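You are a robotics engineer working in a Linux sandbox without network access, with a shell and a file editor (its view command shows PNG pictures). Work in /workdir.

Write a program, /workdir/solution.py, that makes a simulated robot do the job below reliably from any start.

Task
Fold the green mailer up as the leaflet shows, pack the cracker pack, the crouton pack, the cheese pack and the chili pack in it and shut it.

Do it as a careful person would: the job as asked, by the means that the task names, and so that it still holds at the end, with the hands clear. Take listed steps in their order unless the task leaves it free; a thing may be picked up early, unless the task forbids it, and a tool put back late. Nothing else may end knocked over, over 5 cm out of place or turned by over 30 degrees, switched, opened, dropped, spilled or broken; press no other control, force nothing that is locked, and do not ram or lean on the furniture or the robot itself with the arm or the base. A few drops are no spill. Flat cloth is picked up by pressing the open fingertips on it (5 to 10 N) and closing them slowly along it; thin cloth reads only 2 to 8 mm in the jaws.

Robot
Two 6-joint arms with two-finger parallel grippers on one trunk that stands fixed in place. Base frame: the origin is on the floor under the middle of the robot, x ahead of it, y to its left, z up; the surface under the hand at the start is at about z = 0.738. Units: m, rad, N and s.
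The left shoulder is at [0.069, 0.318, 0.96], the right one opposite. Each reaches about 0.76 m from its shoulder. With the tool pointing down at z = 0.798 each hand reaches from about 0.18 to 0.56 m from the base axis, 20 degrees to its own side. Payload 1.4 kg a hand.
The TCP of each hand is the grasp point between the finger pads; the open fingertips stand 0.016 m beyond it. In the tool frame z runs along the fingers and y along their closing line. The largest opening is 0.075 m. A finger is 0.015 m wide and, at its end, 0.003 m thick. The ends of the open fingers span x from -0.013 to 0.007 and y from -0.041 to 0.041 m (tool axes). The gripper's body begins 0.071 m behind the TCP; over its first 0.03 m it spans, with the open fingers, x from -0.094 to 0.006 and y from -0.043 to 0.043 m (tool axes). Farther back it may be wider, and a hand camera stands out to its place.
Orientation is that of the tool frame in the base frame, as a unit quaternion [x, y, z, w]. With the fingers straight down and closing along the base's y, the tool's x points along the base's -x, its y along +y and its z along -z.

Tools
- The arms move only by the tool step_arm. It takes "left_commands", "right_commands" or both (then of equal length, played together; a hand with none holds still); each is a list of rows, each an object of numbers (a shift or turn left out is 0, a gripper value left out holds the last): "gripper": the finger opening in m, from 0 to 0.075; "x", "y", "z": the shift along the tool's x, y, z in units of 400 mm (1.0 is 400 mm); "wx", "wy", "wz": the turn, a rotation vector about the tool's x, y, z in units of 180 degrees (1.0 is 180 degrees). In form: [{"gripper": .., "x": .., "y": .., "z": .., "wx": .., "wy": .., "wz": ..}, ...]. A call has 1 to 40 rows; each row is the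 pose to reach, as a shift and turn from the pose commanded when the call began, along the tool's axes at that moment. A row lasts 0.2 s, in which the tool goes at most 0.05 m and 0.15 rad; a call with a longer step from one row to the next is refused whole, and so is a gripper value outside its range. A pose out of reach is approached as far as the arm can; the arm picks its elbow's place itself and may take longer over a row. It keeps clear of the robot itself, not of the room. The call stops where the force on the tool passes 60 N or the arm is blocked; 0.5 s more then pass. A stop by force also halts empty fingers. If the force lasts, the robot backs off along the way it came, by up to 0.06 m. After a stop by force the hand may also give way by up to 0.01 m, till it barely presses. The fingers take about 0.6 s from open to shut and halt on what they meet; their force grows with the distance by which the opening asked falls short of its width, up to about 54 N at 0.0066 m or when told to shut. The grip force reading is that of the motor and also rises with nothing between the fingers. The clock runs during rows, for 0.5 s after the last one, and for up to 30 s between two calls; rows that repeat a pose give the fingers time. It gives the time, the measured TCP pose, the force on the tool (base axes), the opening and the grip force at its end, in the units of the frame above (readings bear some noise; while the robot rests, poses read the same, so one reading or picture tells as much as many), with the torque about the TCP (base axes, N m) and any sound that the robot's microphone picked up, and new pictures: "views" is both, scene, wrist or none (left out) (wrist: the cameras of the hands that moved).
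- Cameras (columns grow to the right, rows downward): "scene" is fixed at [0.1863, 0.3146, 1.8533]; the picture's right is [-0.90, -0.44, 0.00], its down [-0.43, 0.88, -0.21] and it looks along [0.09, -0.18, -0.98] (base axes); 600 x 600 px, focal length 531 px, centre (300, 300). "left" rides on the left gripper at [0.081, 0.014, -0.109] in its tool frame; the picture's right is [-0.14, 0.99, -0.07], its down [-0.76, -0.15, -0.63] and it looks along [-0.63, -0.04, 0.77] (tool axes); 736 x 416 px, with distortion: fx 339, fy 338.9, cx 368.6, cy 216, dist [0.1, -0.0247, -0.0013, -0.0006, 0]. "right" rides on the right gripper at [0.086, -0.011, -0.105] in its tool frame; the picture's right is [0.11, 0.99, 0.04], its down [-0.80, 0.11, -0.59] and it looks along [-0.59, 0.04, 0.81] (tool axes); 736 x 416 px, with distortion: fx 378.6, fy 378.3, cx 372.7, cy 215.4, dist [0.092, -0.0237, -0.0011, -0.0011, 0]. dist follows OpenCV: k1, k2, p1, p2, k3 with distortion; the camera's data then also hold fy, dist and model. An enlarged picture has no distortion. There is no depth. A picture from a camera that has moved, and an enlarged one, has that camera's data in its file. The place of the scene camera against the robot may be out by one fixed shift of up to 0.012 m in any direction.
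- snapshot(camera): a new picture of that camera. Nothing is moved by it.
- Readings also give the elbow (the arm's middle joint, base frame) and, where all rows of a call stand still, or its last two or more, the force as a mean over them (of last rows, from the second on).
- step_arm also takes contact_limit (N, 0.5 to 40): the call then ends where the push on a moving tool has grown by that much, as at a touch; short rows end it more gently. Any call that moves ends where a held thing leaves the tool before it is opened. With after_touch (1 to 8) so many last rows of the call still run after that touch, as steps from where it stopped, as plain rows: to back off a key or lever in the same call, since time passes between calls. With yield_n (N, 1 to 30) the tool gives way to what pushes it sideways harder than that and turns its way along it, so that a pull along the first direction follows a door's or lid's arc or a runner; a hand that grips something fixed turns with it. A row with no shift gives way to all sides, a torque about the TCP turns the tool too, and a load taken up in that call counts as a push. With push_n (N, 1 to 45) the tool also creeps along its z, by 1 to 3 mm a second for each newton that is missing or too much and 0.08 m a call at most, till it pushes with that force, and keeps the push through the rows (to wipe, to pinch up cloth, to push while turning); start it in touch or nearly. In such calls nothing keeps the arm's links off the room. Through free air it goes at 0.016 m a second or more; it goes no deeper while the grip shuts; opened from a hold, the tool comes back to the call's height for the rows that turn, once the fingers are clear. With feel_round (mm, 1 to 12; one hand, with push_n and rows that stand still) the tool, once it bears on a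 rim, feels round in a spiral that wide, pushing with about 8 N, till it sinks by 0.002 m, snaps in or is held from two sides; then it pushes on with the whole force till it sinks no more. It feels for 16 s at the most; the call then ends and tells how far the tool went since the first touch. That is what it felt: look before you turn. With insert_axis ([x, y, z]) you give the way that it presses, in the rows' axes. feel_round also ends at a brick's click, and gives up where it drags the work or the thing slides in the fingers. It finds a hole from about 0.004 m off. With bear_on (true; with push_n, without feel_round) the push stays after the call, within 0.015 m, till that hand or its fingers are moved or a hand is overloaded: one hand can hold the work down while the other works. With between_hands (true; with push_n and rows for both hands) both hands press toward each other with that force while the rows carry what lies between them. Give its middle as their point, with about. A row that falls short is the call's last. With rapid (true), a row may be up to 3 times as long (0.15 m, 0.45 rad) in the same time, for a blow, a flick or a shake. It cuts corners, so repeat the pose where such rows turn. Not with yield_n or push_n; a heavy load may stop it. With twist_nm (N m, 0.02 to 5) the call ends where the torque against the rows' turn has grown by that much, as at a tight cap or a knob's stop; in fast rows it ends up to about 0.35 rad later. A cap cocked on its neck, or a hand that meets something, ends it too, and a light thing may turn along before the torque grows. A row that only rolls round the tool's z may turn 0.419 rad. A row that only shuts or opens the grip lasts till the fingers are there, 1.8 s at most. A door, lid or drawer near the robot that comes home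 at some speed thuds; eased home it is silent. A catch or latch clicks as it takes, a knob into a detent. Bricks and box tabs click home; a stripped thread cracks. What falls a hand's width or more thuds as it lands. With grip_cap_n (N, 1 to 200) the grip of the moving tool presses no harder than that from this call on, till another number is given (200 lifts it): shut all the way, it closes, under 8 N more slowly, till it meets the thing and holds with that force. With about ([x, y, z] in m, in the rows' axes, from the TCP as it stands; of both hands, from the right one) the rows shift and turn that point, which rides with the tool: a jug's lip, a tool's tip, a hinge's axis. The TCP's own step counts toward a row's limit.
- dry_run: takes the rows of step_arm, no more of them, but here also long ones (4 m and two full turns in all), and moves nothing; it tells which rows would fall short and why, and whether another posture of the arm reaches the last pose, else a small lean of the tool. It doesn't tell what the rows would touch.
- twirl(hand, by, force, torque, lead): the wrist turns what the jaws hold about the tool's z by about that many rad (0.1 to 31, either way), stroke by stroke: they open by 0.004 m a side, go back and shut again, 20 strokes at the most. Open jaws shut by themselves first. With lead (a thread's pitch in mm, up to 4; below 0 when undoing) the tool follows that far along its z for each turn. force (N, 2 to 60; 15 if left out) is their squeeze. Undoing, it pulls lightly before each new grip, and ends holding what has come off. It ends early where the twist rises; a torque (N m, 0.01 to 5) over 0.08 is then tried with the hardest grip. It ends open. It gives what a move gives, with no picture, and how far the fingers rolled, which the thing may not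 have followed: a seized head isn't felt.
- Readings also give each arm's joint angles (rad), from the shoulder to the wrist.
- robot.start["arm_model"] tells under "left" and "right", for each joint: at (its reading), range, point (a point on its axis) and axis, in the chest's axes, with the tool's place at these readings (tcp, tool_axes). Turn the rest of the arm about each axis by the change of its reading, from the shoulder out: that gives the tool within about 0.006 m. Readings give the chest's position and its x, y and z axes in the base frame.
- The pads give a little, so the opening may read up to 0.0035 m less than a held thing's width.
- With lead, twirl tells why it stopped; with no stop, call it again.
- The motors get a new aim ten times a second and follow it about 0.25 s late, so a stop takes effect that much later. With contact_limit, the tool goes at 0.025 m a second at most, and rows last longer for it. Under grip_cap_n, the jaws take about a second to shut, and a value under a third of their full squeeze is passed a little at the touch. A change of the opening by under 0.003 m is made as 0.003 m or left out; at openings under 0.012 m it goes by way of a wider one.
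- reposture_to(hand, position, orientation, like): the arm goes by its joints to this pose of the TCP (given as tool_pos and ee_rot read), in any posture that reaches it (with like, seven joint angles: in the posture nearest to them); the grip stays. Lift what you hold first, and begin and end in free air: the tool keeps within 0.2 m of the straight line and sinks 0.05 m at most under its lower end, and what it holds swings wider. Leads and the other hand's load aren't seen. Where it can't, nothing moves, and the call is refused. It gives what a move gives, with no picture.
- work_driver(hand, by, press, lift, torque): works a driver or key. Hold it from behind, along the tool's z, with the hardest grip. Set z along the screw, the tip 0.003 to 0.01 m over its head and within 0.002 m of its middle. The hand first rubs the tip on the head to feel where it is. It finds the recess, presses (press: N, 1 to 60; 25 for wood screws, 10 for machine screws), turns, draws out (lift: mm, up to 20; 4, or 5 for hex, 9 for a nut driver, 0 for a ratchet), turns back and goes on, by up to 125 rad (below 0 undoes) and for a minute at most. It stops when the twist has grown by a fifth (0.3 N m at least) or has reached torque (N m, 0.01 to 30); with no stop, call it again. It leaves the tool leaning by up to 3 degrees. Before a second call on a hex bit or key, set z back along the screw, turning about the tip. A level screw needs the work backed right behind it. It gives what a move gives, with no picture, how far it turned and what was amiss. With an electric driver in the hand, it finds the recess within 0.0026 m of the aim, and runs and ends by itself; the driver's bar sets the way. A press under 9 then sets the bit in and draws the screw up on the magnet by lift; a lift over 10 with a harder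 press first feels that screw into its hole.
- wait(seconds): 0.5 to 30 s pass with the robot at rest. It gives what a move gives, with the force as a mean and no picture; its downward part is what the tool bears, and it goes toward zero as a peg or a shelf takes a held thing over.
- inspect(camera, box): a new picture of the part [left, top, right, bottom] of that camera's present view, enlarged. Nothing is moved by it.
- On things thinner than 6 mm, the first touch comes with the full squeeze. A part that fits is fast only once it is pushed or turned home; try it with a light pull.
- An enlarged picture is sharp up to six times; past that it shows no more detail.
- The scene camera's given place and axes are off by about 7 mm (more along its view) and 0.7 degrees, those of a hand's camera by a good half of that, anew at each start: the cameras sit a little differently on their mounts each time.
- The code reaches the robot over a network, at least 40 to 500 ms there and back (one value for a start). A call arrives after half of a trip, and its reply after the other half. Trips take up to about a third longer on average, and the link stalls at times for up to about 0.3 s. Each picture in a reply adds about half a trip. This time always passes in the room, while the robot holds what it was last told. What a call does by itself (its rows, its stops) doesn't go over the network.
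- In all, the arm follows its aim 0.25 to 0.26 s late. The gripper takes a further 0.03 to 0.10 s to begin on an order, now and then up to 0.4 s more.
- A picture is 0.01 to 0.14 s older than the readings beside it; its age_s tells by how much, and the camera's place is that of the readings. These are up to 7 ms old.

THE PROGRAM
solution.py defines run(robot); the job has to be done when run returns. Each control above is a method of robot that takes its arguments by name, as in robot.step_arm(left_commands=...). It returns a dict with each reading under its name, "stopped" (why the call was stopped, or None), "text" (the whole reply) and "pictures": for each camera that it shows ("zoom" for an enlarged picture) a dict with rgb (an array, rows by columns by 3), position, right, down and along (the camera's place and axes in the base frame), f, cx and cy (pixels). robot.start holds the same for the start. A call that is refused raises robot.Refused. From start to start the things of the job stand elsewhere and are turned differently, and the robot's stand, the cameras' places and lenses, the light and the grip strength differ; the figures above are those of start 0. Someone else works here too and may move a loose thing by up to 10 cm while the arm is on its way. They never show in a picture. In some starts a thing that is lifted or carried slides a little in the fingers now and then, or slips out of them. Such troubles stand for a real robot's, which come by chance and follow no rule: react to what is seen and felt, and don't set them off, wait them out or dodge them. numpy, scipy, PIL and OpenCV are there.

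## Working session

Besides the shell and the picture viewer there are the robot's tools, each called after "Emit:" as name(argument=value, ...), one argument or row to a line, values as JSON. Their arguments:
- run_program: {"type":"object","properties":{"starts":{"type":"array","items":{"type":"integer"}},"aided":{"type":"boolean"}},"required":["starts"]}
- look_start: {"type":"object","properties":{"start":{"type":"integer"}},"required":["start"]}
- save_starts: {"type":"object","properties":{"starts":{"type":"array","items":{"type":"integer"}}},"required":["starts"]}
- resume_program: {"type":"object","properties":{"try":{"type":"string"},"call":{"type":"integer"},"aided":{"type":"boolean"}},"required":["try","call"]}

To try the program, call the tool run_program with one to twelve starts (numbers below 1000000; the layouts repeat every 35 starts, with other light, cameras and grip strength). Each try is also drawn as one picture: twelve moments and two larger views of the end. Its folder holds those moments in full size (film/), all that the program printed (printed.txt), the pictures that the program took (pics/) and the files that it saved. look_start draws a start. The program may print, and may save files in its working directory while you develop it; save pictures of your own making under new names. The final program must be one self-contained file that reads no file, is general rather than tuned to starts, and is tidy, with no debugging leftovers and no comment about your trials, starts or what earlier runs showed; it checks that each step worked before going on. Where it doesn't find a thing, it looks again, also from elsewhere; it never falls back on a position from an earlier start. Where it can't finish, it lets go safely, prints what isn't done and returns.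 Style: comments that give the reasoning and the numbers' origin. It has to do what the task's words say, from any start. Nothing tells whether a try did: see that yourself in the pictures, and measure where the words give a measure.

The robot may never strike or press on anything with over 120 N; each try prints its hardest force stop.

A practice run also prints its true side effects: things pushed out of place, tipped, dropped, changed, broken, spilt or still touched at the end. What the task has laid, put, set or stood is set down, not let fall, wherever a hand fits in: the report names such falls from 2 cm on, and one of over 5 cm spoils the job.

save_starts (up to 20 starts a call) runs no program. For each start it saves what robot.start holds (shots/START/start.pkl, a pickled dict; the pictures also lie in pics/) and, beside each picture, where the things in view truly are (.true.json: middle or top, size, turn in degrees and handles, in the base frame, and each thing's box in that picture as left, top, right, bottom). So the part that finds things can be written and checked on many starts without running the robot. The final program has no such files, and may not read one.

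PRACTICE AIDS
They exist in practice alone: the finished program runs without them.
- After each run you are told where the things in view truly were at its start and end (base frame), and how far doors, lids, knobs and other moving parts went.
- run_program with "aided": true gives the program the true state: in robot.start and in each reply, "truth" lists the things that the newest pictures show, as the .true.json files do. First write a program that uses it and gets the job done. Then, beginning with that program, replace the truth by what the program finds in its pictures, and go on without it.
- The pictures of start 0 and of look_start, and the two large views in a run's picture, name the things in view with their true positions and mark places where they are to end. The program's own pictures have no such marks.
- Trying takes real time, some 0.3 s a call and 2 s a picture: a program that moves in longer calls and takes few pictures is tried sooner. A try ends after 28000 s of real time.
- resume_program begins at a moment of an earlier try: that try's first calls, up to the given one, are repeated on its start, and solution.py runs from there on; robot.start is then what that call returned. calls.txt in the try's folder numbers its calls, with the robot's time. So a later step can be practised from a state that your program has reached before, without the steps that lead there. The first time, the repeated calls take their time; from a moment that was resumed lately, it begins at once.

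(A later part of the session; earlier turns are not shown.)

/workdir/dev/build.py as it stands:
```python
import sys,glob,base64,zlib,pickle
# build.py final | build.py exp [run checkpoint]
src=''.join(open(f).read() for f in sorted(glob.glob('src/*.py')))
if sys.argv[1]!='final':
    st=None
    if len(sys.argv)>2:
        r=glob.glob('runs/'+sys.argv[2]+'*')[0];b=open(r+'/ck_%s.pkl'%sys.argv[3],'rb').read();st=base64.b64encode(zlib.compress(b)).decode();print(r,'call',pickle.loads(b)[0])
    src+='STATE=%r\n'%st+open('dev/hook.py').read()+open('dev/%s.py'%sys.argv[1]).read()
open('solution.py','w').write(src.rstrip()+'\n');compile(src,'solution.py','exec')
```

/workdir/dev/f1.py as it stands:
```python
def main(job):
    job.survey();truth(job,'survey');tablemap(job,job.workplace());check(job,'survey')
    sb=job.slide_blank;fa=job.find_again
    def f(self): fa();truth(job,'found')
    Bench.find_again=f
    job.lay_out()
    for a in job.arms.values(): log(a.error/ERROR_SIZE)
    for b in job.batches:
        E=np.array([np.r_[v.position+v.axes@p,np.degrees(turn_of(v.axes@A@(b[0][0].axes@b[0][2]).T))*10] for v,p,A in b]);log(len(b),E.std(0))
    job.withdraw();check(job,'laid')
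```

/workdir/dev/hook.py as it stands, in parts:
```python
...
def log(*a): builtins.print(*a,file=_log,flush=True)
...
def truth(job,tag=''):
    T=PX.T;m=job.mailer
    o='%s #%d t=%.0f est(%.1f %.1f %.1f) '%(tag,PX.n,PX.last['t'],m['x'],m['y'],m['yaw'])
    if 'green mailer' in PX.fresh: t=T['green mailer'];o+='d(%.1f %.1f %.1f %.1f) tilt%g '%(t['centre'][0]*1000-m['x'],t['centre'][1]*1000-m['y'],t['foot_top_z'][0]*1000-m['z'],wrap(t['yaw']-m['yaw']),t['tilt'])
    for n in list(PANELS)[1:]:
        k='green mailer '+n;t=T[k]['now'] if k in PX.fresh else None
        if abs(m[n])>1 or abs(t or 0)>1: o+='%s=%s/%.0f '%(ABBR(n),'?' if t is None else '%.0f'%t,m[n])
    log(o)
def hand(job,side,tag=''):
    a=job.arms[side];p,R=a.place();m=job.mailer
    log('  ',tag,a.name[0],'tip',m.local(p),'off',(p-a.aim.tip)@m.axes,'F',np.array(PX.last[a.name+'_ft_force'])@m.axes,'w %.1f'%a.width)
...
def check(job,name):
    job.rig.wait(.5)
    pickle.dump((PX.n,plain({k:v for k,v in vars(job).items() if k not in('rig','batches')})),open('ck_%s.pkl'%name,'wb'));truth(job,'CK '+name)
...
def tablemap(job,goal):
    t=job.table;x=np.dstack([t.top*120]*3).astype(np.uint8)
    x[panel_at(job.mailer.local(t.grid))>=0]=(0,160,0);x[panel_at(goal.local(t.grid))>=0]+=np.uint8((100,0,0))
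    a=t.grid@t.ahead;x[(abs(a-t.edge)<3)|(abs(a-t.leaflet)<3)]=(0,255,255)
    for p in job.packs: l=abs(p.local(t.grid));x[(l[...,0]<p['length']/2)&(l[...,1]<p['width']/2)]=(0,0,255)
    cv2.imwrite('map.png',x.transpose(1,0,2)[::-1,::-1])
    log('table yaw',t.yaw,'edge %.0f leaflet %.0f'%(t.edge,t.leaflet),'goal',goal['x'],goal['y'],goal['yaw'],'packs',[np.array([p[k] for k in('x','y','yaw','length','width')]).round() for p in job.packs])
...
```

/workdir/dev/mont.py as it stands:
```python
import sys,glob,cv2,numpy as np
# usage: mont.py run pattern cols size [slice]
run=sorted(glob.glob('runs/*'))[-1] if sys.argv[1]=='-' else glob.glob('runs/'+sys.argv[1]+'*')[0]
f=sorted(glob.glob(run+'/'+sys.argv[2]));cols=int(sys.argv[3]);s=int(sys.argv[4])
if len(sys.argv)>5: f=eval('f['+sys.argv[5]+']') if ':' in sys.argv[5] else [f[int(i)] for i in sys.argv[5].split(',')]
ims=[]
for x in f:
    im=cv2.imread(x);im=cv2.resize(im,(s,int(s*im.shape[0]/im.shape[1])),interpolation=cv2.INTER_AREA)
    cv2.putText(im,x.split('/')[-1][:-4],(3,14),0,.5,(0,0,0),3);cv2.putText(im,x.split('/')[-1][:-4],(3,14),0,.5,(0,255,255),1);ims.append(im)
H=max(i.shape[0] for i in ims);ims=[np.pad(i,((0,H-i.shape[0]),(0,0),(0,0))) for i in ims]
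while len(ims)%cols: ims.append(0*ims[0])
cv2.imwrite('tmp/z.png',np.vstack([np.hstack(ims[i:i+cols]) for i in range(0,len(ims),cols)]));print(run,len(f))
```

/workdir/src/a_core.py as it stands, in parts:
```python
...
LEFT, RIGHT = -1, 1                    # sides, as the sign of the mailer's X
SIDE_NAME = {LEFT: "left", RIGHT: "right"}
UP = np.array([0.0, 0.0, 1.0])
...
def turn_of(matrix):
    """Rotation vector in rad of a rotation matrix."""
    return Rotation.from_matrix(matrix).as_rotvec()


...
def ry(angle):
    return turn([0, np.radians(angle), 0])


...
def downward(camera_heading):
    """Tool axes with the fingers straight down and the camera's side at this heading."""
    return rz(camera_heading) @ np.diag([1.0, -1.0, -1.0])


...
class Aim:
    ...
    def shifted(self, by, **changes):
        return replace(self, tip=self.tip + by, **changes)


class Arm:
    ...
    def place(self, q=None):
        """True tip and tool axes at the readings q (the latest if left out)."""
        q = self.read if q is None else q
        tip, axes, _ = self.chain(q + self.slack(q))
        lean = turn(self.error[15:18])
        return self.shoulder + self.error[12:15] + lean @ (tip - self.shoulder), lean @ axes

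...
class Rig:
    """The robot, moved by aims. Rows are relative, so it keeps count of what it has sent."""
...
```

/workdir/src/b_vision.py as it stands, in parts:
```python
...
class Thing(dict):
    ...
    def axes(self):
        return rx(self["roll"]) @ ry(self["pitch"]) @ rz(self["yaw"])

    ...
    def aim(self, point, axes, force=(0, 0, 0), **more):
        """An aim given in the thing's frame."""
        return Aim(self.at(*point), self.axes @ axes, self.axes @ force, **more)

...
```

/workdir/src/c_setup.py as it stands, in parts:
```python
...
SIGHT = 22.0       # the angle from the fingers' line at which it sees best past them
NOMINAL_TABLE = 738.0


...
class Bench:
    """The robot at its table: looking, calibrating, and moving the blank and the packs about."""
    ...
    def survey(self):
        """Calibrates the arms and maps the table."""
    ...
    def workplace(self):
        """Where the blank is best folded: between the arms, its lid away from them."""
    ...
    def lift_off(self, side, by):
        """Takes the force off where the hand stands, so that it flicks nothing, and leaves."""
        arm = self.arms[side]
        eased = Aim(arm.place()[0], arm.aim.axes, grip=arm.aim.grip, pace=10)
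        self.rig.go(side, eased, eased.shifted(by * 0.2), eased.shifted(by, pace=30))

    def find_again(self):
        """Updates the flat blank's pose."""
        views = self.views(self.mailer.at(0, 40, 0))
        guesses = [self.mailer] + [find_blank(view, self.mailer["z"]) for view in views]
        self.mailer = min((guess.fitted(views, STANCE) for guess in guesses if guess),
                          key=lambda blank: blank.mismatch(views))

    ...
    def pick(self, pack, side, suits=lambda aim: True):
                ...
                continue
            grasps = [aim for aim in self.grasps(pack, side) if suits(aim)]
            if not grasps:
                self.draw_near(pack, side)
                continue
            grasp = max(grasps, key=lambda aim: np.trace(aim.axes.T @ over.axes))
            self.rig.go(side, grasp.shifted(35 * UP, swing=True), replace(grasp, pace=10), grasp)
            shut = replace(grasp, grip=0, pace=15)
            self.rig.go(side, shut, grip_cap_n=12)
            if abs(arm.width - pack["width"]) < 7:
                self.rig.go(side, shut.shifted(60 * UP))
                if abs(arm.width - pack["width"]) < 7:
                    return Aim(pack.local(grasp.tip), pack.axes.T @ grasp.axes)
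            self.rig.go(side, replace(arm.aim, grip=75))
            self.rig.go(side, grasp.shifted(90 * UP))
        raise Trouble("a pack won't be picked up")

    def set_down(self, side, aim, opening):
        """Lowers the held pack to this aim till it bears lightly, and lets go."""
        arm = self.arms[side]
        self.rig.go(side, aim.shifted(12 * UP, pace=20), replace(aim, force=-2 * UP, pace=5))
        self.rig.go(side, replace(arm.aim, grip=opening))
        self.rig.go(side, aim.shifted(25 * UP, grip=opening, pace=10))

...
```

```bash
cd /workdir; cat runs/015*/log.txt; tail -14 runs/015*/calls.txt; python3 dev/mont.py - 'pics/*right.png' 2 500 -2: ; python3 - <<'E'
import cv2,numpy as np
a=cv2.imread('tmp/z.png');m=cv2.imread('runs/015_start10/map.png');m=cv2.resize(m,(int(m.shape[1]*a.shape[0]/m.shape[0]),a.shape[0]));cv2.imwrite('tmp/z.png',np.hstack([a,m]))
E
```

```text
survey #49 t=83 est(347.5 -25.9 -69.1) d(0.5 10.9 -0.0 2.1) tilt0 
table yaw -3 edge 162 leaflet 661 goal 320 0 -90 packs [array([462., 906.,   3., 156.,  79.]), array([536., 330., 129.,  74.,  66.]), array([362., 304.,  27.,  83.,  54.]), array([ 570., -181.,  150.,   94.,   64.]), array([ 284., -286.,   23.,   66.,   47.])]
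CK survey #50 t=87 est(347.5 -25.9 -69.1) d(0.5 10.9 -0.0 2.1) tilt0 
Traceback (most recent call last):
  File "solution.py", line 1085, in run
    try: main(job)
         ~~~~^^^^^
  File "solution.py", line 1093, in main
    job.lay_out()
    ~~~~~~~~~~~^^
  File "solution.py", line 882, in lay_out
    self.clear_way(goal)
    ~~~~~~~~~~~~~~^^^^^^
  File "solution.py", line 980, in clear_way
    hold = self.pick(pack, side)
  File "solution.py", line 942, in pick
    raise Trouble("a pack is no longer to be seen")
<run_path>.Trouble: a pack is no longer to be seen

real 92 cpu 13
49 84.1 s snapshot
50 87.4 s wait
51 90.4 s step_arm
52 94.5 s step_arm
53 94.7 s snapshot
54 98.4 s step_arm
55 101.9 s step_arm
56 103.6 s step_arm
57 105.0 s step_arm
58 106.1 s step_arm
59 107.2 s step_arm
60 107.5 s snapshot
61 110.0 s step_arm
62 110.2 s snapshot
runs/015_start10 2
```

View /workdir/tmp/z.png

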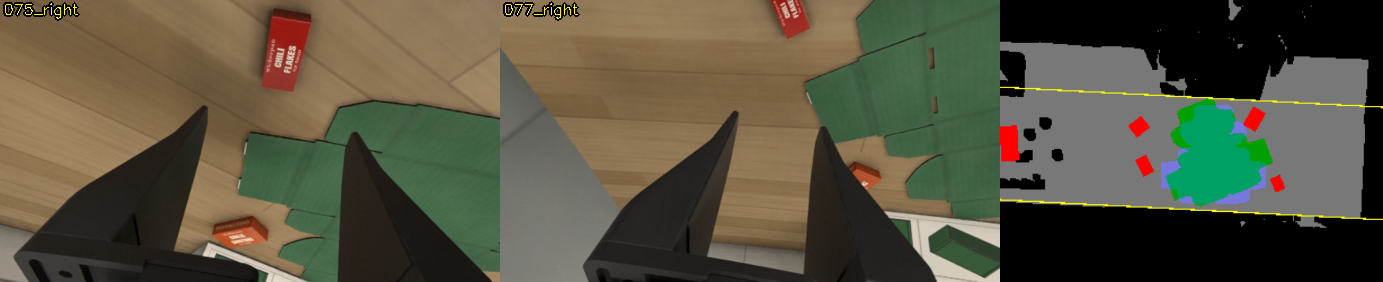

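```bash
cd /workdir; python3 - <<'E'
s=open('src/c_setup.py').read()
s=s.replace("grip_cap_n=12","grip_cap_n=PACK_GRIP").replace("NOMINAL_TABLE = 738.0","NOMINAL_TABLE = 738.0\nPACK_GRIP = 4.0    # thin cartons of a few grams: ample to hold them, too little to crush them")
s=s.replace('''            self.rig.go(side, replace(arm.aim, grip=75))
            self.rig.go(side, grasp.shifted(90 * UP))
''','''            self.set_down(side, shut, 75)
''')
open('src/c_setup.py','w').write(s)
s=open('dev/f1.py').read()
open('dev/f2.py','w').write(s.replace("    job.survey();truth(job,'survey');tablemap(job,job.workplace());check(job,'survey')\n","""    job.packs=job.packs[1:]
    g=Rig.go
    def go(self,side,*a,**k):
        r=g(self,side,*a,**k)
        if sys._getframe(1).f_code.co_name in('pick','set_down','slide_blank'): hand(job,side,sys._getframe(1).f_code.co_name+' gf %s'%PX.last[SIDE_NAME[side]+'_grasp_force'])
        return r
    Rig.go=go
    sp=Bench.sight_pack
    def sp2(self,p,side): r=sp(self,p,side);log('pack',r,np.array([p[k] for k in('x','y','yaw','length','width')]));return r
    Bench.sight_pack=sp2
"""))
E
python3 dev/build.py f2 015 survey
```

```text
runs/015_start10 call 50
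```

Emit:
resume_program(
  try="015_start10",
  call=50,
  aided=true,
)

```text
start 10: the program ran to its end; ended at 381 s after 159 calls; force stops 0; side effects: none; picture: runs/016_start10/film.png
truly, at the start (base frame, m): green mailer middle [0.348, -0.015, 0.739], turned -67.0 degrees; cracker pack middle [0.349, 0.312, 0.746], turned -150.0 degrees; green mailer inside top [0.352, -0.013, 0.74], turned -67.0 degrees; crouton pack middle [0.571, -0.16, 0.746], turned 153.0 degrees; cheese pack middle [0.519, 0.344, 0.746], turned 127.0 degrees; chili pack middle [0.295, -0.275, 0.745], turned -155.0 degrees; green mailer right outer wall middle [0.401, -0.139, 0.739], turned to 0.0 degrees (shut 90.0, open 0.0); green mailer left back ear middle [0.385, 0.141, 0.739], turned to 0.0 degrees (shut 90.0, open 0.0); green mailer right wall top middle [0.414, -0.171, 0.739], turned to 0.0 degrees (shut 90.0, open 0.0); green mailer right front ear middle [0.311, -0.17, 0.739], turned to -0.0 degrees (shut 90.0, open 0.0); green mailer right inner wall middle [0.427, -0.203, 0.739], turned to 0.0 degrees (shut 90.0, open 0.0); green mailer left wall top middle [0.282, 0.142, 0.739], turned to 0.0 degrees (shut 90.0, open 0.0); green mailer left outer wall middle [0.295, 0.11, 0.739], turned to 0.0 degrees (shut 90.0, open 0.0); green mailer left inner wall middle [0.268, 0.173, 0.739], turned to 0.0 degrees (shut 90.0, open 0.0); green mailer left lid wing middle [0.479, 0.166, 0.739], turned to 0.0 degrees (shut 90.0, open 0.0); green mailer right back ear middle [0.485, -0.096, 0.739], turned to 0.0 degrees (shut 90.0, open 0.0)
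truly, at the end (base frame, m): green mailer middle [0.322, -0.002, 0.739], turned -74.0 degrees; cracker pack middle [0.394, 0.342, 0.746], turned -173.0 degrees; green mailer inside top [0.325, 0.0, 0.74], turned -74.0 degrees; crouton pack middle [0.509, -0.262, 0.746], turned -176.0 degrees; cheese pack middle [0.519, 0.344, 0.746], turned 127.0 degrees; chili pack middle [0.427, -0.317, 0.744], turned 176.0 degrees; green mailer right front ear middle [0.267, -0.151, 0.739], turned to 0.0 degrees (shut 90.0, open 0.0); green mailer left wall top middle [0.275, 0.162, 0.739], turned to 0.0 degrees (shut 90.0, open 0.0); green mailer left inner wall middle [0.265, 0.195, 0.739], turned to -0.0 degrees (shut 90.0, open 0.0); green mailer left outer wall middle [0.284, 0.128, 0.739], turned to 0.0 degrees (shut 90.0, open 0.0); green mailer left front ear middle [0.195, 0.096, 0.739], turned to 0.0 degrees (shut 90.0, open 0.0); green mailer right outer wall middle [0.359, -0.131, 0.739], turned to 0.0 degrees (shut 90.0, open 0.0); green mailer right wall top middle [0.369, -0.165, 0.739], turned to 0.0 degrees (shut 90.0, open 0.0); green mailer front wall middle [0.23, -0.028, 0.739], turned to 0.0 degrees (shut 90.0, open 0.0); green mailer right inner wall middle [0.378, -0.198, 0.739], turned to 0.0 degrees (shut 90.0, open 0.0); green mailer left back ear middle [0.377, 0.148, 0.739], turned to 0.0 degrees (shut 90.0, open 0.0)
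truly, parts that move: green mailer right outer wall turns from 90 (shut) to 0 (open) degrees: 0 at the start, 0 to 0 on the way, 0 at the end; green mailer left back ear turns from 90 (shut) to 0 (open) degrees: 0 at the start, 0 to 0 on the way, 0 at the end; green mailer right wall top turns from 90 (shut) to 0 (open) degrees: 0 at the start, 0 to 0 on the way, 0 at the end; green mailer right front ear turns from 90 (shut) to 0 (open) degrees: -0 at the start, -0 to -0 on the way, 0 at the end; green mailer right inner wall turns from 90 (shut) to 0 (open) degrees: 0 at the start, 0 to 0 on the way, 0 at the end; green mailer left wall top turns from 90 (shut) to 0 (open) degrees: 0 at the start, 0 to 0 on the way, 0 at the end; green mailer left outer wall turns from 90 (shut) to 0 (open) degrees: 0 at the start, 0 to 0 on the way, 0 at the end; green mailer left inner wall turns from 90 (shut) to 0 (open) degrees: 0 at the start, 0 to 0 on the way, -0 at the end
```

```bash
cd /workdir; cat runs/016*/log.txt; head -3 runs/016*/calls.txt
```

```text
   pick gf 39.6 r tip [ 220.2 -152.6   91.2] off [ 0.5 -0.4  1.2] F [0.1 0.3 0.7] w 0.0
pack True [ 284.7 -285.3   23.3   56.2   38.7]
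   pick gf 39.9 r tip [ 221.1 -150.5   88.9] off [ 1.2  0.8 -1.1] F [0.9 0.3 0.4] w 0.0
pack True [ 295.3 -287.3   23.5   55.7   38.4]
   pick gf 0.0 r tip [ 226.1 -140.6    5.3] off [0.5 1.5 0.3] F [-0.9  0.9  0.9] w 74.8
   pick gf 4.2 r tip [ 225.9 -141.6    4.4] off [ 0.3  0.5 -0.6] F [ 0.9  0.6 -0.4] w 35.7
   pick gf 3.7 r tip [ 225.5 -144.9   62.5] off [-0.1 -2.8 -2.5] F [ 0.2  1.6 -2.1] w 35.7
   set_down gf 3.4 r tip [311.3 -45.1   3.8] off [-3.4 -2.5 -1.2] F [ 0.9  1.2 -0.2] w 35.7
   set_down gf 0.0 r tip [312.1 -46.4   3.3] off [-2.6 -3.7 -1.7] F [0.2 0.9 1.4] w 74.5
   set_down gf 0.0 r tip [313.4 -44.   28.6] off [-1.2 -1.4 -1.4] F [ 1.1  1.8 -0.8] w 74.5
   pick gf 0.0 l tip [-301.7  132.    97.2] off [0.8 0.8 2.2] F [-1.1  0.2  0.5] w 74.8
pack True [371.1 308.1  27.9  51.6  48.3]
   pick gf 0.0 l tip [-302.7  141.     6.6] off [ 0.8 -0.3  1.6] F [-0.6  0.2  1.2] w 74.8
   pick gf 14.4 l tip [-303.6  140.7    5.4] off [-0.1 -0.6  0.4] F [ 0.   0.  -0.1] w 0.0
   set_down gf 14.2 l tip [-306.1  134.7    2.7] off [-2.6 -6.7 -2.3] F [0.1 0.3 0.4] w 0.0
   set_down gf 0.1 l tip [-308.5  134.8    2.6] off [-5.  -6.5 -2.4] F [-0.  -0.6  0.6] w 75.0
   set_down gf 0.1 l tip [-305.2  141.    29.4] off [-1.7 -0.4 -0.6] F [ 0.9  2.2 -1.7] w 75.0
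   pick gf 0.0 l tip [-304.3  141.2   93.7] off [-0.8 -0.2 -1.3] F [-0.6  0.  -0.5] w 75.0
pack True [361.8 388.3  23.7  61.4  48.2]
   pick gf 0.0 l tip [-382.8  161.7   95.6] off [-1.   0.4  0.6] F [ 0.8 -0.3 -0.3] w 75.0
pack True [368.5 390.6 112.8  48.8  45.9]
   pick gf 0.2 l tip [-381.5  168.2   95.9] off [ 0.1 -0.1  0.9] F [ 0.4 -1.3  0. ] w 75.0
pack True [354.  381.6  22.8  75.2  48.8]
   pick gf 0.0 l tip [-378.5  152.1   94.3] off [-0.3  0.5 -0.7] F [0.3 1.3 0.1] w 75.0
pack True [363.1 387.8  23.   58.   48.7]
   pick gf 0.0 l tip [-381.   161.7    6.8] off [-0.1 -0.6  1.8] F [0.2 0.  1.1] w 75.0
   pick gf 3.6 l tip [-381.   161.9    5.6] off [-0.1 -0.4  0.6] F [-0.  -0.1 -0.5] w 43.3
   pick gf 3.4 l tip [-380.3  160.5   64.8] off [ 0.5 -1.8 -0.2] F [-0.4  0.8 -0.3] w 43.3
   set_down gf 3.7 l tip [-308.   190.7    5. ] off [-1.4 -4.1  0. ] F [-0.7 -1.6  3.5] w 43.3
   set_down gf 0.1 l tip [-308.2  190.8    5.1] off [-1.7 -4.   0.1] F [0.2 0.7 0.5] w 75.0
   set_down gf 0.2 l tip [-307.1  195.    28.5] off [-0.6  0.2 -1.5] F [ 1.1  1.6 -1.1] w 75.0
   pick gf 0.1 r tip [225.5 154.   97.7] off [0.8 1.3 2.7] F [ 0.1 -6.8  0.5] w 75.0
pack True [ 573.8 -183.3  151.5   61.1   48.2]
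   pick gf 0.1 r tip [226.2 156.7   8.4] off [-1.7  1.5  3.4] F [ 0.1 -2.8  2.1] w 75.0
   pick gf 4.9 r tip [226.7 155.3   6.9] off [-1.1  0.1  1.9] F [-0.8  0.3  1.7] w 42.0
   pick gf 3.9 r tip [227.  155.1  61.3] off [-0.9 -0.1 -3.7] F [-0.6 -4.1 -0.3] w 42.0
   set_down gf 4.4 r tip [293.9  56.9   6. ] off [-1.5 -4.1  1. ] F [ 0.2 -0.8  3.1] w 42.0
   set_down gf 0.1 r tip [293.3  55.5   1.6] off [-2.1 -5.6 -3.4] F [0.  0.1 2.7] w 75.0
   set_down gf 0.0 r tip [294.8  57.7  27.4] off [-0.6 -3.4 -2.6] F [ 0.1 -3.   0.8] w 75.0
found #103 t=186 est(347.6 -25.6 -69.1) d(0.4 10.6 -0.0 2.1) tilt0 
   slide_blank gf 0.0 r tip [-0.7 56.9  2.1] off [-0.7 -3.1 -0.9] F [-0.7  0.3  5. ] w 75.0
   slide_blank gf 0.1 r tip [-7.8 35.8  2. ] off [ 4.6 -3.6 -1. ] F [ 0.6 -3.5  5.7] w 75.0
found #110 t=200 est(337.2 -23.2 -69.9) d(-1.2 11.2 -0.0 1.9) tilt0 
found #113 t=202 est(335.8 -22.9 -70.2) d(0.2 10.9 -0.0 2.2) tilt0 
   slide_blank gf 0.1 r tip [ 0.1 57.8  2.2] off [ 0.1 -2.2 -0.8] F [-0.4 -0.7  4.6] w 75.0
   slide_blank gf 0.0 r tip [-2.2 45.3  1.9] off [ 4.4 -4.1 -1.1] F [-1.  -3.4  4.3] w 75.0
found #120 t=216 est(330.4 -20.9 -70.8) d(-1.4 10.9 -0.0 1.8) tilt0 
found #123 t=218 est(329.6 -20.8 -70.9) d(-0.6 10.8 -0.0 1.9) tilt0 
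   slide_blank gf 0.1 r tip [ 0.6 58.5  1.9] off [ 0.6 -1.5 -1.1] F [-0.6 -0.1  5.6] w 75.0
   slide_blank gf 0.0 r tip [ 0.6 51.2  2.1] off [ 3.7 -3.2 -0.9] F [ 1.  -5.   4.7] w 75.0
found #130 t=232 est(326.2 -18.1 -71.8) d(-0.2 10.1 -0.0 1.8) tilt0 
found #133 t=234 est(326.7 -17.5 -71.6) d(-0.7 9.5 -0.0 1.6) tilt0 
   slide_blank gf 0.1 r tip [ 0.1 57.8  2. ] off [ 0.1 -2.2 -1. ] F [-0.2  0.3  5.8] w 74.3
   slide_blank gf 0.4 r tip [ 4.5 55.5  2. ] off [ 4.3 -0.6 -1. ] F [-0.7 -1.7  3.4] w 74.5
found #140 t=248 est(325.6 -15.5 -72.5) d(-0.6 9.5 -0.0 1.5) tilt0 
found #143 t=250 est(326.2 -15.8 -72.6) d(-1.2 9.8 -0.0 1.6) tilt0 
   slide_blank gf 0.0 r tip [ 1.  58.1  2.4] off [ 1.  -1.9 -0.6] F [-2.3  1.8  5.2] w 74.8
   slide_blank gf 0.0 r tip [ 5.3 55.2  1.9] off [ 4.3 -1.  -1.1] F [-0.6 -2.4  3.9] w 74.8
found #150 t=264 est(325.7 -14.8 -73.4) d(-1.7 10.8 -0.0 2.4) tilt0 
found #153 t=266 est(324.9 -14.2 -73.3) d(-0.9 10.2 -0.0 2.3) tilt0 
   slide_blank gf 0.0 r tip [ 1.1 58.8  2. ] off [ 1.1 -1.2 -1. ] F [-0.5  1.1  5.8] w 75.0
   slide_blank gf 0.0 r tip [ 5.8 56.7  1.8] off [ 3.6 -0.2 -1.2] F [ 1.6 -4.4  4. ] w 75.0
found #160 t=280 est(322.5 -13.5 -74.1) d(-0.5 10.5 -0.0 2.1) tilt0 
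found #163 t=282 est(321.5 -13.4 -74.2) d(0.5 10.4 -0.0 2.2) tilt0 
   slide_blank gf 0.1 r tip [ 1.6 56.8  2.4] off [ 1.6 -3.2 -0.6] F [-0.8 -1.3  6.7] w 74.8
   slide_blank gf 0.1 r tip [ 4.7 59.7  1.7] off [ 1.7 -0.3 -1.3] F [ 0.2 -3.7  4.5] w 75.0
found #170 t=295 est(323.2 -12.2 -74.9) d(-1.2 10.2 -0.0 1.9) tilt0 
found #173 t=297 est(323.5 -12.8 -75.0) d(-1.5 10.8 -0.0 2.0) tilt0 
   slide_blank gf 0.1 r tip [ 0.7 56.7  2.1] off [ 0.7 -3.3 -0.9] F [ 1.2 -1.8  6. ] w 75.0
   slide_blank gf 0.1 r tip [ 5.  56.7  1.8] off [ 2.8 -1.2 -1.2] F [ 1.  -3.5  3.7] w 75.0
found #180 t=310 est(322.6 -11.5 -75.7) d(-0.6 9.5 -0.0 1.7) tilt0 
[-0.4 -0.4  0.4 -1.7  1.4 -1.3 -0.   1.1 -0.2  1.1  0.5  0.3 -0.4  0.6  0.2  0.3 -0.6 -0.1 -0.7  0.3  1.5  0.4  0.1 -0.4]
[-1.1  0.3  0.2  1.2 -1.1 -2.6  0.   0.3 -0.1  0.4 -0.2  0.2  0.4 -0.6 -0.2 -0.6 -1.  -0.4 -1.8 -1.6  0.2 -0.4 -0.1 -0.1]
12 [0.7 0.8 0.7 1.  1.7 1.3]
CK laid #209 t=381 est(321.7 -11.8 -75.9) d(0.3 9.8 0.2 1.9) tilt0 
real 278 cpu 18
1 1.9 s step_arm
2 2.7 s reposture_to
3 3.6 s reposture_to
```

```bash
cd /workdir; cat > dev/f3.py <<'E'
def main(job):
    rig=job.rig;s=RIGHT;job.batches=[]
    def T(): t=PX.T['green mailer'];return np.array([t['centre'][0]*1000,t['centre'][1]*1000,t['yaw']])
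    for N,g,R,pace,d in((4,0,downward(-90),5,1),(12,0,downward(-90),5,-1),(4,0,downward(-90),25,1),(4,0,ry(30)@downward(-90),5,-1),(4,0,ry(30)@downward(0),5,1),(4,75,downward(0),5,-1),(1.5,0,downward(0),5,1)):
        m=job.mailer;a=m.aim((0,60,3),R,grip=g)
        rig.go(s,a.shifted(50*UP,swing=True),a.shifted(10*UP),replace(a,force=-N*UP,pace=5),replace(a,force=-N*UP));t0=T();p0=job.arms[s].place()[0]
        b=m.aim((45*d,60,3),R,(.4*N*d,0,-N),grip=g,pace=pace)
        rig.go(s,b,b,b);hand(job,s);log(N,g,pace,'finger',job.arms[s].place()[0]-p0,'blank',T()-t0)
        job.lift_off(s,50*UP);job.find_again()
    for N in(10,20):
        m=job.mailer;a=m.aim((0,60,3),downward(-45),grip=75)
        rig.go(s,a.shifted(50*UP,swing=True),a.shifted(10*UP),replace(a,force=-N*UP,pace=5),replace(a,force=-N*UP));t0=T();R0=job.arms[s].place()[1]
        b=m.aim((0,60,3),downward(-60),(0,0,-N),grip=75)
        rig.go(s,b,b,b);hand(job,s);log(N,'tilt',np.degrees(turn_of(a.axes.T@R0)),'turn',np.degrees(turn_of(R0.T@job.arms[s].place()[1])),'blank',T()-t0)
        job.lift_off(s,50*UP);job.find_again()
E
python3 dev/build.py f3 016 laid; ls runs/016*/pics | head -20
```

```text
runs/016_start10 call 209
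068_right.json
068_right.png
073_right.json
073_right.png
087_left.json
087_left.png
095_left.json
095_left.png
098_left.json
098_left.png
100_left.json
100_left.png
103_left.json
103_left.png
116_right.json
116_right.png
127_left.json
127_left.png
129_right.json
129_right.png
```

Emit:
resume_program(
  try="016_start10",
  call=209,
  aided=true,
)

```text
start 10: the program ran to its end; ended at 492 s after 54 calls; force stops 0; side effects: none; picture: runs/017_start10/film.png
truly, at the start (base frame, m): green mailer middle [0.348, -0.015, 0.739], turned -67.0 degrees; cracker pack middle [0.349, 0.312, 0.746], turned -150.0 degrees; green mailer inside top [0.352, -0.013, 0.74], turned -67.0 degrees; crouton pack middle [0.571, -0.16, 0.746], turned 153.0 degrees; cheese pack middle [0.519, 0.344, 0.746], turned 127.0 degrees; chili pack middle [0.295, -0.275, 0.745], turned -155.0 degrees; green mailer right outer wall middle [0.401, -0.139, 0.739], turned to 0.0 degrees (shut 90.0, open 0.0); green mailer left back ear middle [0.385, 0.141, 0.739], turned to 0.0 degrees (shut 90.0, open 0.0); green mailer right wall top middle [0.414, -0.171, 0.739], turned to 0.0 degrees (shut 90.0, open 0.0); green mailer right front ear middle [0.311, -0.17, 0.739], turned to -0.0 degrees (shut 90.0, open 0.0); green mailer right inner wall middle [0.427, -0.203, 0.739], turned to 0.0 degrees (shut 90.0, open 0.0); green mailer left wall top middle [0.282, 0.142, 0.739], turned to 0.0 degrees (shut 90.0, open 0.0); green mailer left outer wall middle [0.295, 0.11, 0.739], turned to 0.0 degrees (shut 90.0, open 0.0); green mailer left inner wall middle [0.268, 0.173, 0.739], turned to 0.0 degrees (shut 90.0, open 0.0); green mailer left lid wing middle [0.479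, 0.166, 0.739], turned to 0.0 degrees (shut 90.0, open 0.0); green mailer right back ear middle [0.485, -0.096, 0.739], turned to 0.0 degrees (shut 90.0, open 0.0)
truly, at the end (base frame, m): green mailer middle [0.319, 0.024, 0.739], turned -74.0 degrees; cracker pack middle [0.394, 0.342, 0.746], turned -173.0 degrees; green mailer inside top [0.323, 0.025, 0.74], turned -74.0 degrees; crouton pack middle [0.509, -0.262, 0.746], turned -176.0 degrees; cheese pack middle [0.519, 0.344, 0.746], turned 127.0 degrees; chili pack middle [0.427, -0.317, 0.744], turned 176.0 degrees; green mailer right inner wall middle [0.376, -0.172, 0.739], turned to 0.0 degrees (shut 90.0, open 0.0); green mailer right wall top middle [0.366, -0.139, 0.739], turned to 0.0 degrees (shut 90.0, open 0.0); green mailer right back ear middle [0.445, -0.073, 0.739], turned to 0.0 degrees (shut 90.0, open 0.0); green mailer right outer wall middle [0.357, -0.106, 0.739], turned to 0.0 degrees (shut 90.0, open 0.0); green mailer left wall top middle [0.271, 0.187, 0.739], turned to 0.0 degrees (shut 90.0, open 0.0); green mailer left outer wall middle [0.281, 0.153, 0.739], turned to 0.0 degrees (shut 90.0, open 0.0); green mailer left inner wall middle [0.261, 0.22, 0.739], turned to 0.0 degrees (shut 90.0, open 0.0); green mailer left front ear middle [0.192, 0.121, 0.739], turned to 0.0 degrees (shut 90.0, open 0.0); green mailer left back ear middle [0.373, 0.174, 0.739], turned to 0.0 degrees (shut 90.0, open 0.0); green mailer right lid wing middle [0.534, -0.034, 0.739], turned to 0.0 degrees (shut 90.0, open 0.0)
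truly, parts that move: green mailer right outer wall turns from 90 (shut) to 0 (open) degrees: 0 at the start, 0 to 0 on the way, 0 at the end; green mailer left back ear turns from 90 (shut) to 0 (open) degrees: 0 at the start, 0 to 0 on the way, 0 at the end; green mailer right wall top turns from 90 (shut) to 0 (open) degrees: 0 at the start, 0 to 0 on the way, 0 at the end; green mailer right front ear turns from 90 (shut) to 0 (open) degrees: -0 at the start, -0 to -0 on the way, 0 at the end; green mailer right inner wall turns from 90 (shut) to 0 (open) degrees: 0 at the start, 0 to 0 on the way, 0 at the end; green mailer left wall top turns from 90 (shut) to 0 (open) degrees: 0 at the start, 0 to 0 on the way, 0 at the end; green mailer left outer wall turns from 90 (shut) to 0 (open) degrees: 0 at the start, 0 to 0 on the way, 0 at the end; green mailer left inner wall turns from 90 (shut) to 0 (open) degrees: 0 at the start, 0 to 0 on the way, 0 at the end
```

```bash
cd /workdir; cat runs/017*/log.txt; python3 dev/mont.py 016 'pics/*left.png' 3 480 1:7
```

```text
    r tip [41.9 60.5  1. ] off [-3.1  0.5 -2. ] F [-2.2  0.2  3.2] w 0.0
4 0 5 finger [ 11.4 -38.4  -0.2] blank [ 2. -9.  0.]
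    r tip [-40.4  59.7  -0.1] off [ 4.6 -0.3 -3.1] F [ 6.  -1.9 11.2] w 0.0
12 0 5 finger [-9.  42.3  0.4] blank [-7. 27.  0.]
    r tip [41.7 61.   1.2] off [-3.3  1.  -1.8] F [-1.9 -0.1  3.9] w 0.0
4 0 25 finger [ 10.9 -38.7   0.2] blank [  4. -14.   0.]
    r tip [-42.4  60.8   2.3] off [ 2.6  0.8 -0.7] F [ 1.3 -0.7  2.5] w 0.0
4 0 5 finger [-7.5 45.2  0.4] blank [-5. 22.  0.]
    r tip [37.4 59.7  4.3] off [-7.6 -0.3  1.3] F [-3.   1.1  3.5] w 0.0
4 0 5 finger [ 11.4 -32.1  -0.1] blank [  3. -10.   0.]
    r tip [-43.9  60.8   1.4] off [ 1.1  0.8 -1.6] F [ 1.3 -0.6  3.2] w 74.8
4 75 5 finger [-7.1 43.8 -0.7] blank [-1. 12.  0.]
   > 242 right hand out of reach, approached as far as the arm can: row 4 (row 4: the arm would meet the other arm; short by 0.006 m and 0.
   > 243 right hand out of reach, approached as far as the arm can: row 1 (row 1: the arm would meet the other arm; short by 0.044 m and 0.
   > 246 right hand out of reach, approached as far as the arm can: row 1 (row 1: the arm would meet the other arm; short by 0.024 m and 0.
    r tip [15.4 57.7  2.5] off [-29.6  -2.3  -0.5] F [-0.6  1.1 -0.4] w 0.0
1.5 0 5 finger [ 10.2 -45.1  -0.6] blank [ 0. -3.  0.]
   > 248 right hand out of reach, approached as far as the arm can: row 7 (row 7: the arm would meet the other arm; short by 0.02 m and 0.0
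   > 249 right hand out of reach, approached as far as the arm can: row 1 (row 1: the arm would meet the other arm; short by 0.046 m and 0.
   > 252 right hand out of reach, approached as far as the arm can: row 1 (row 1: the arm would meet the other arm; short by 0.028 m and 0.
    r tip [-19.7  63.6  20.6] off [-19.7   3.6  17.6] F [ 1.5 -1.1  0.2] w 74.8
10 tilt [  0.4   0.  -44.7] turn [ 1.  -0.4 14.6] blank [0. 0. 0.]
   > 254 right hand out of reach, approached as far as the arm can: row 2 (row 2: the arm would meet the other arm; short by 0.012 m and 0.
    r tip [ 3.8 73.4 -6.3] off [ 3.8 13.4 -9.3] F [-2.  -3.1 33.1] w 75.0
20 tilt [  0.4   2.1 -44.9] turn [ 0.   1.7 12.6] blank [0. 0. 0.]
real 135 cpu 6
runs/016_start10 6
```

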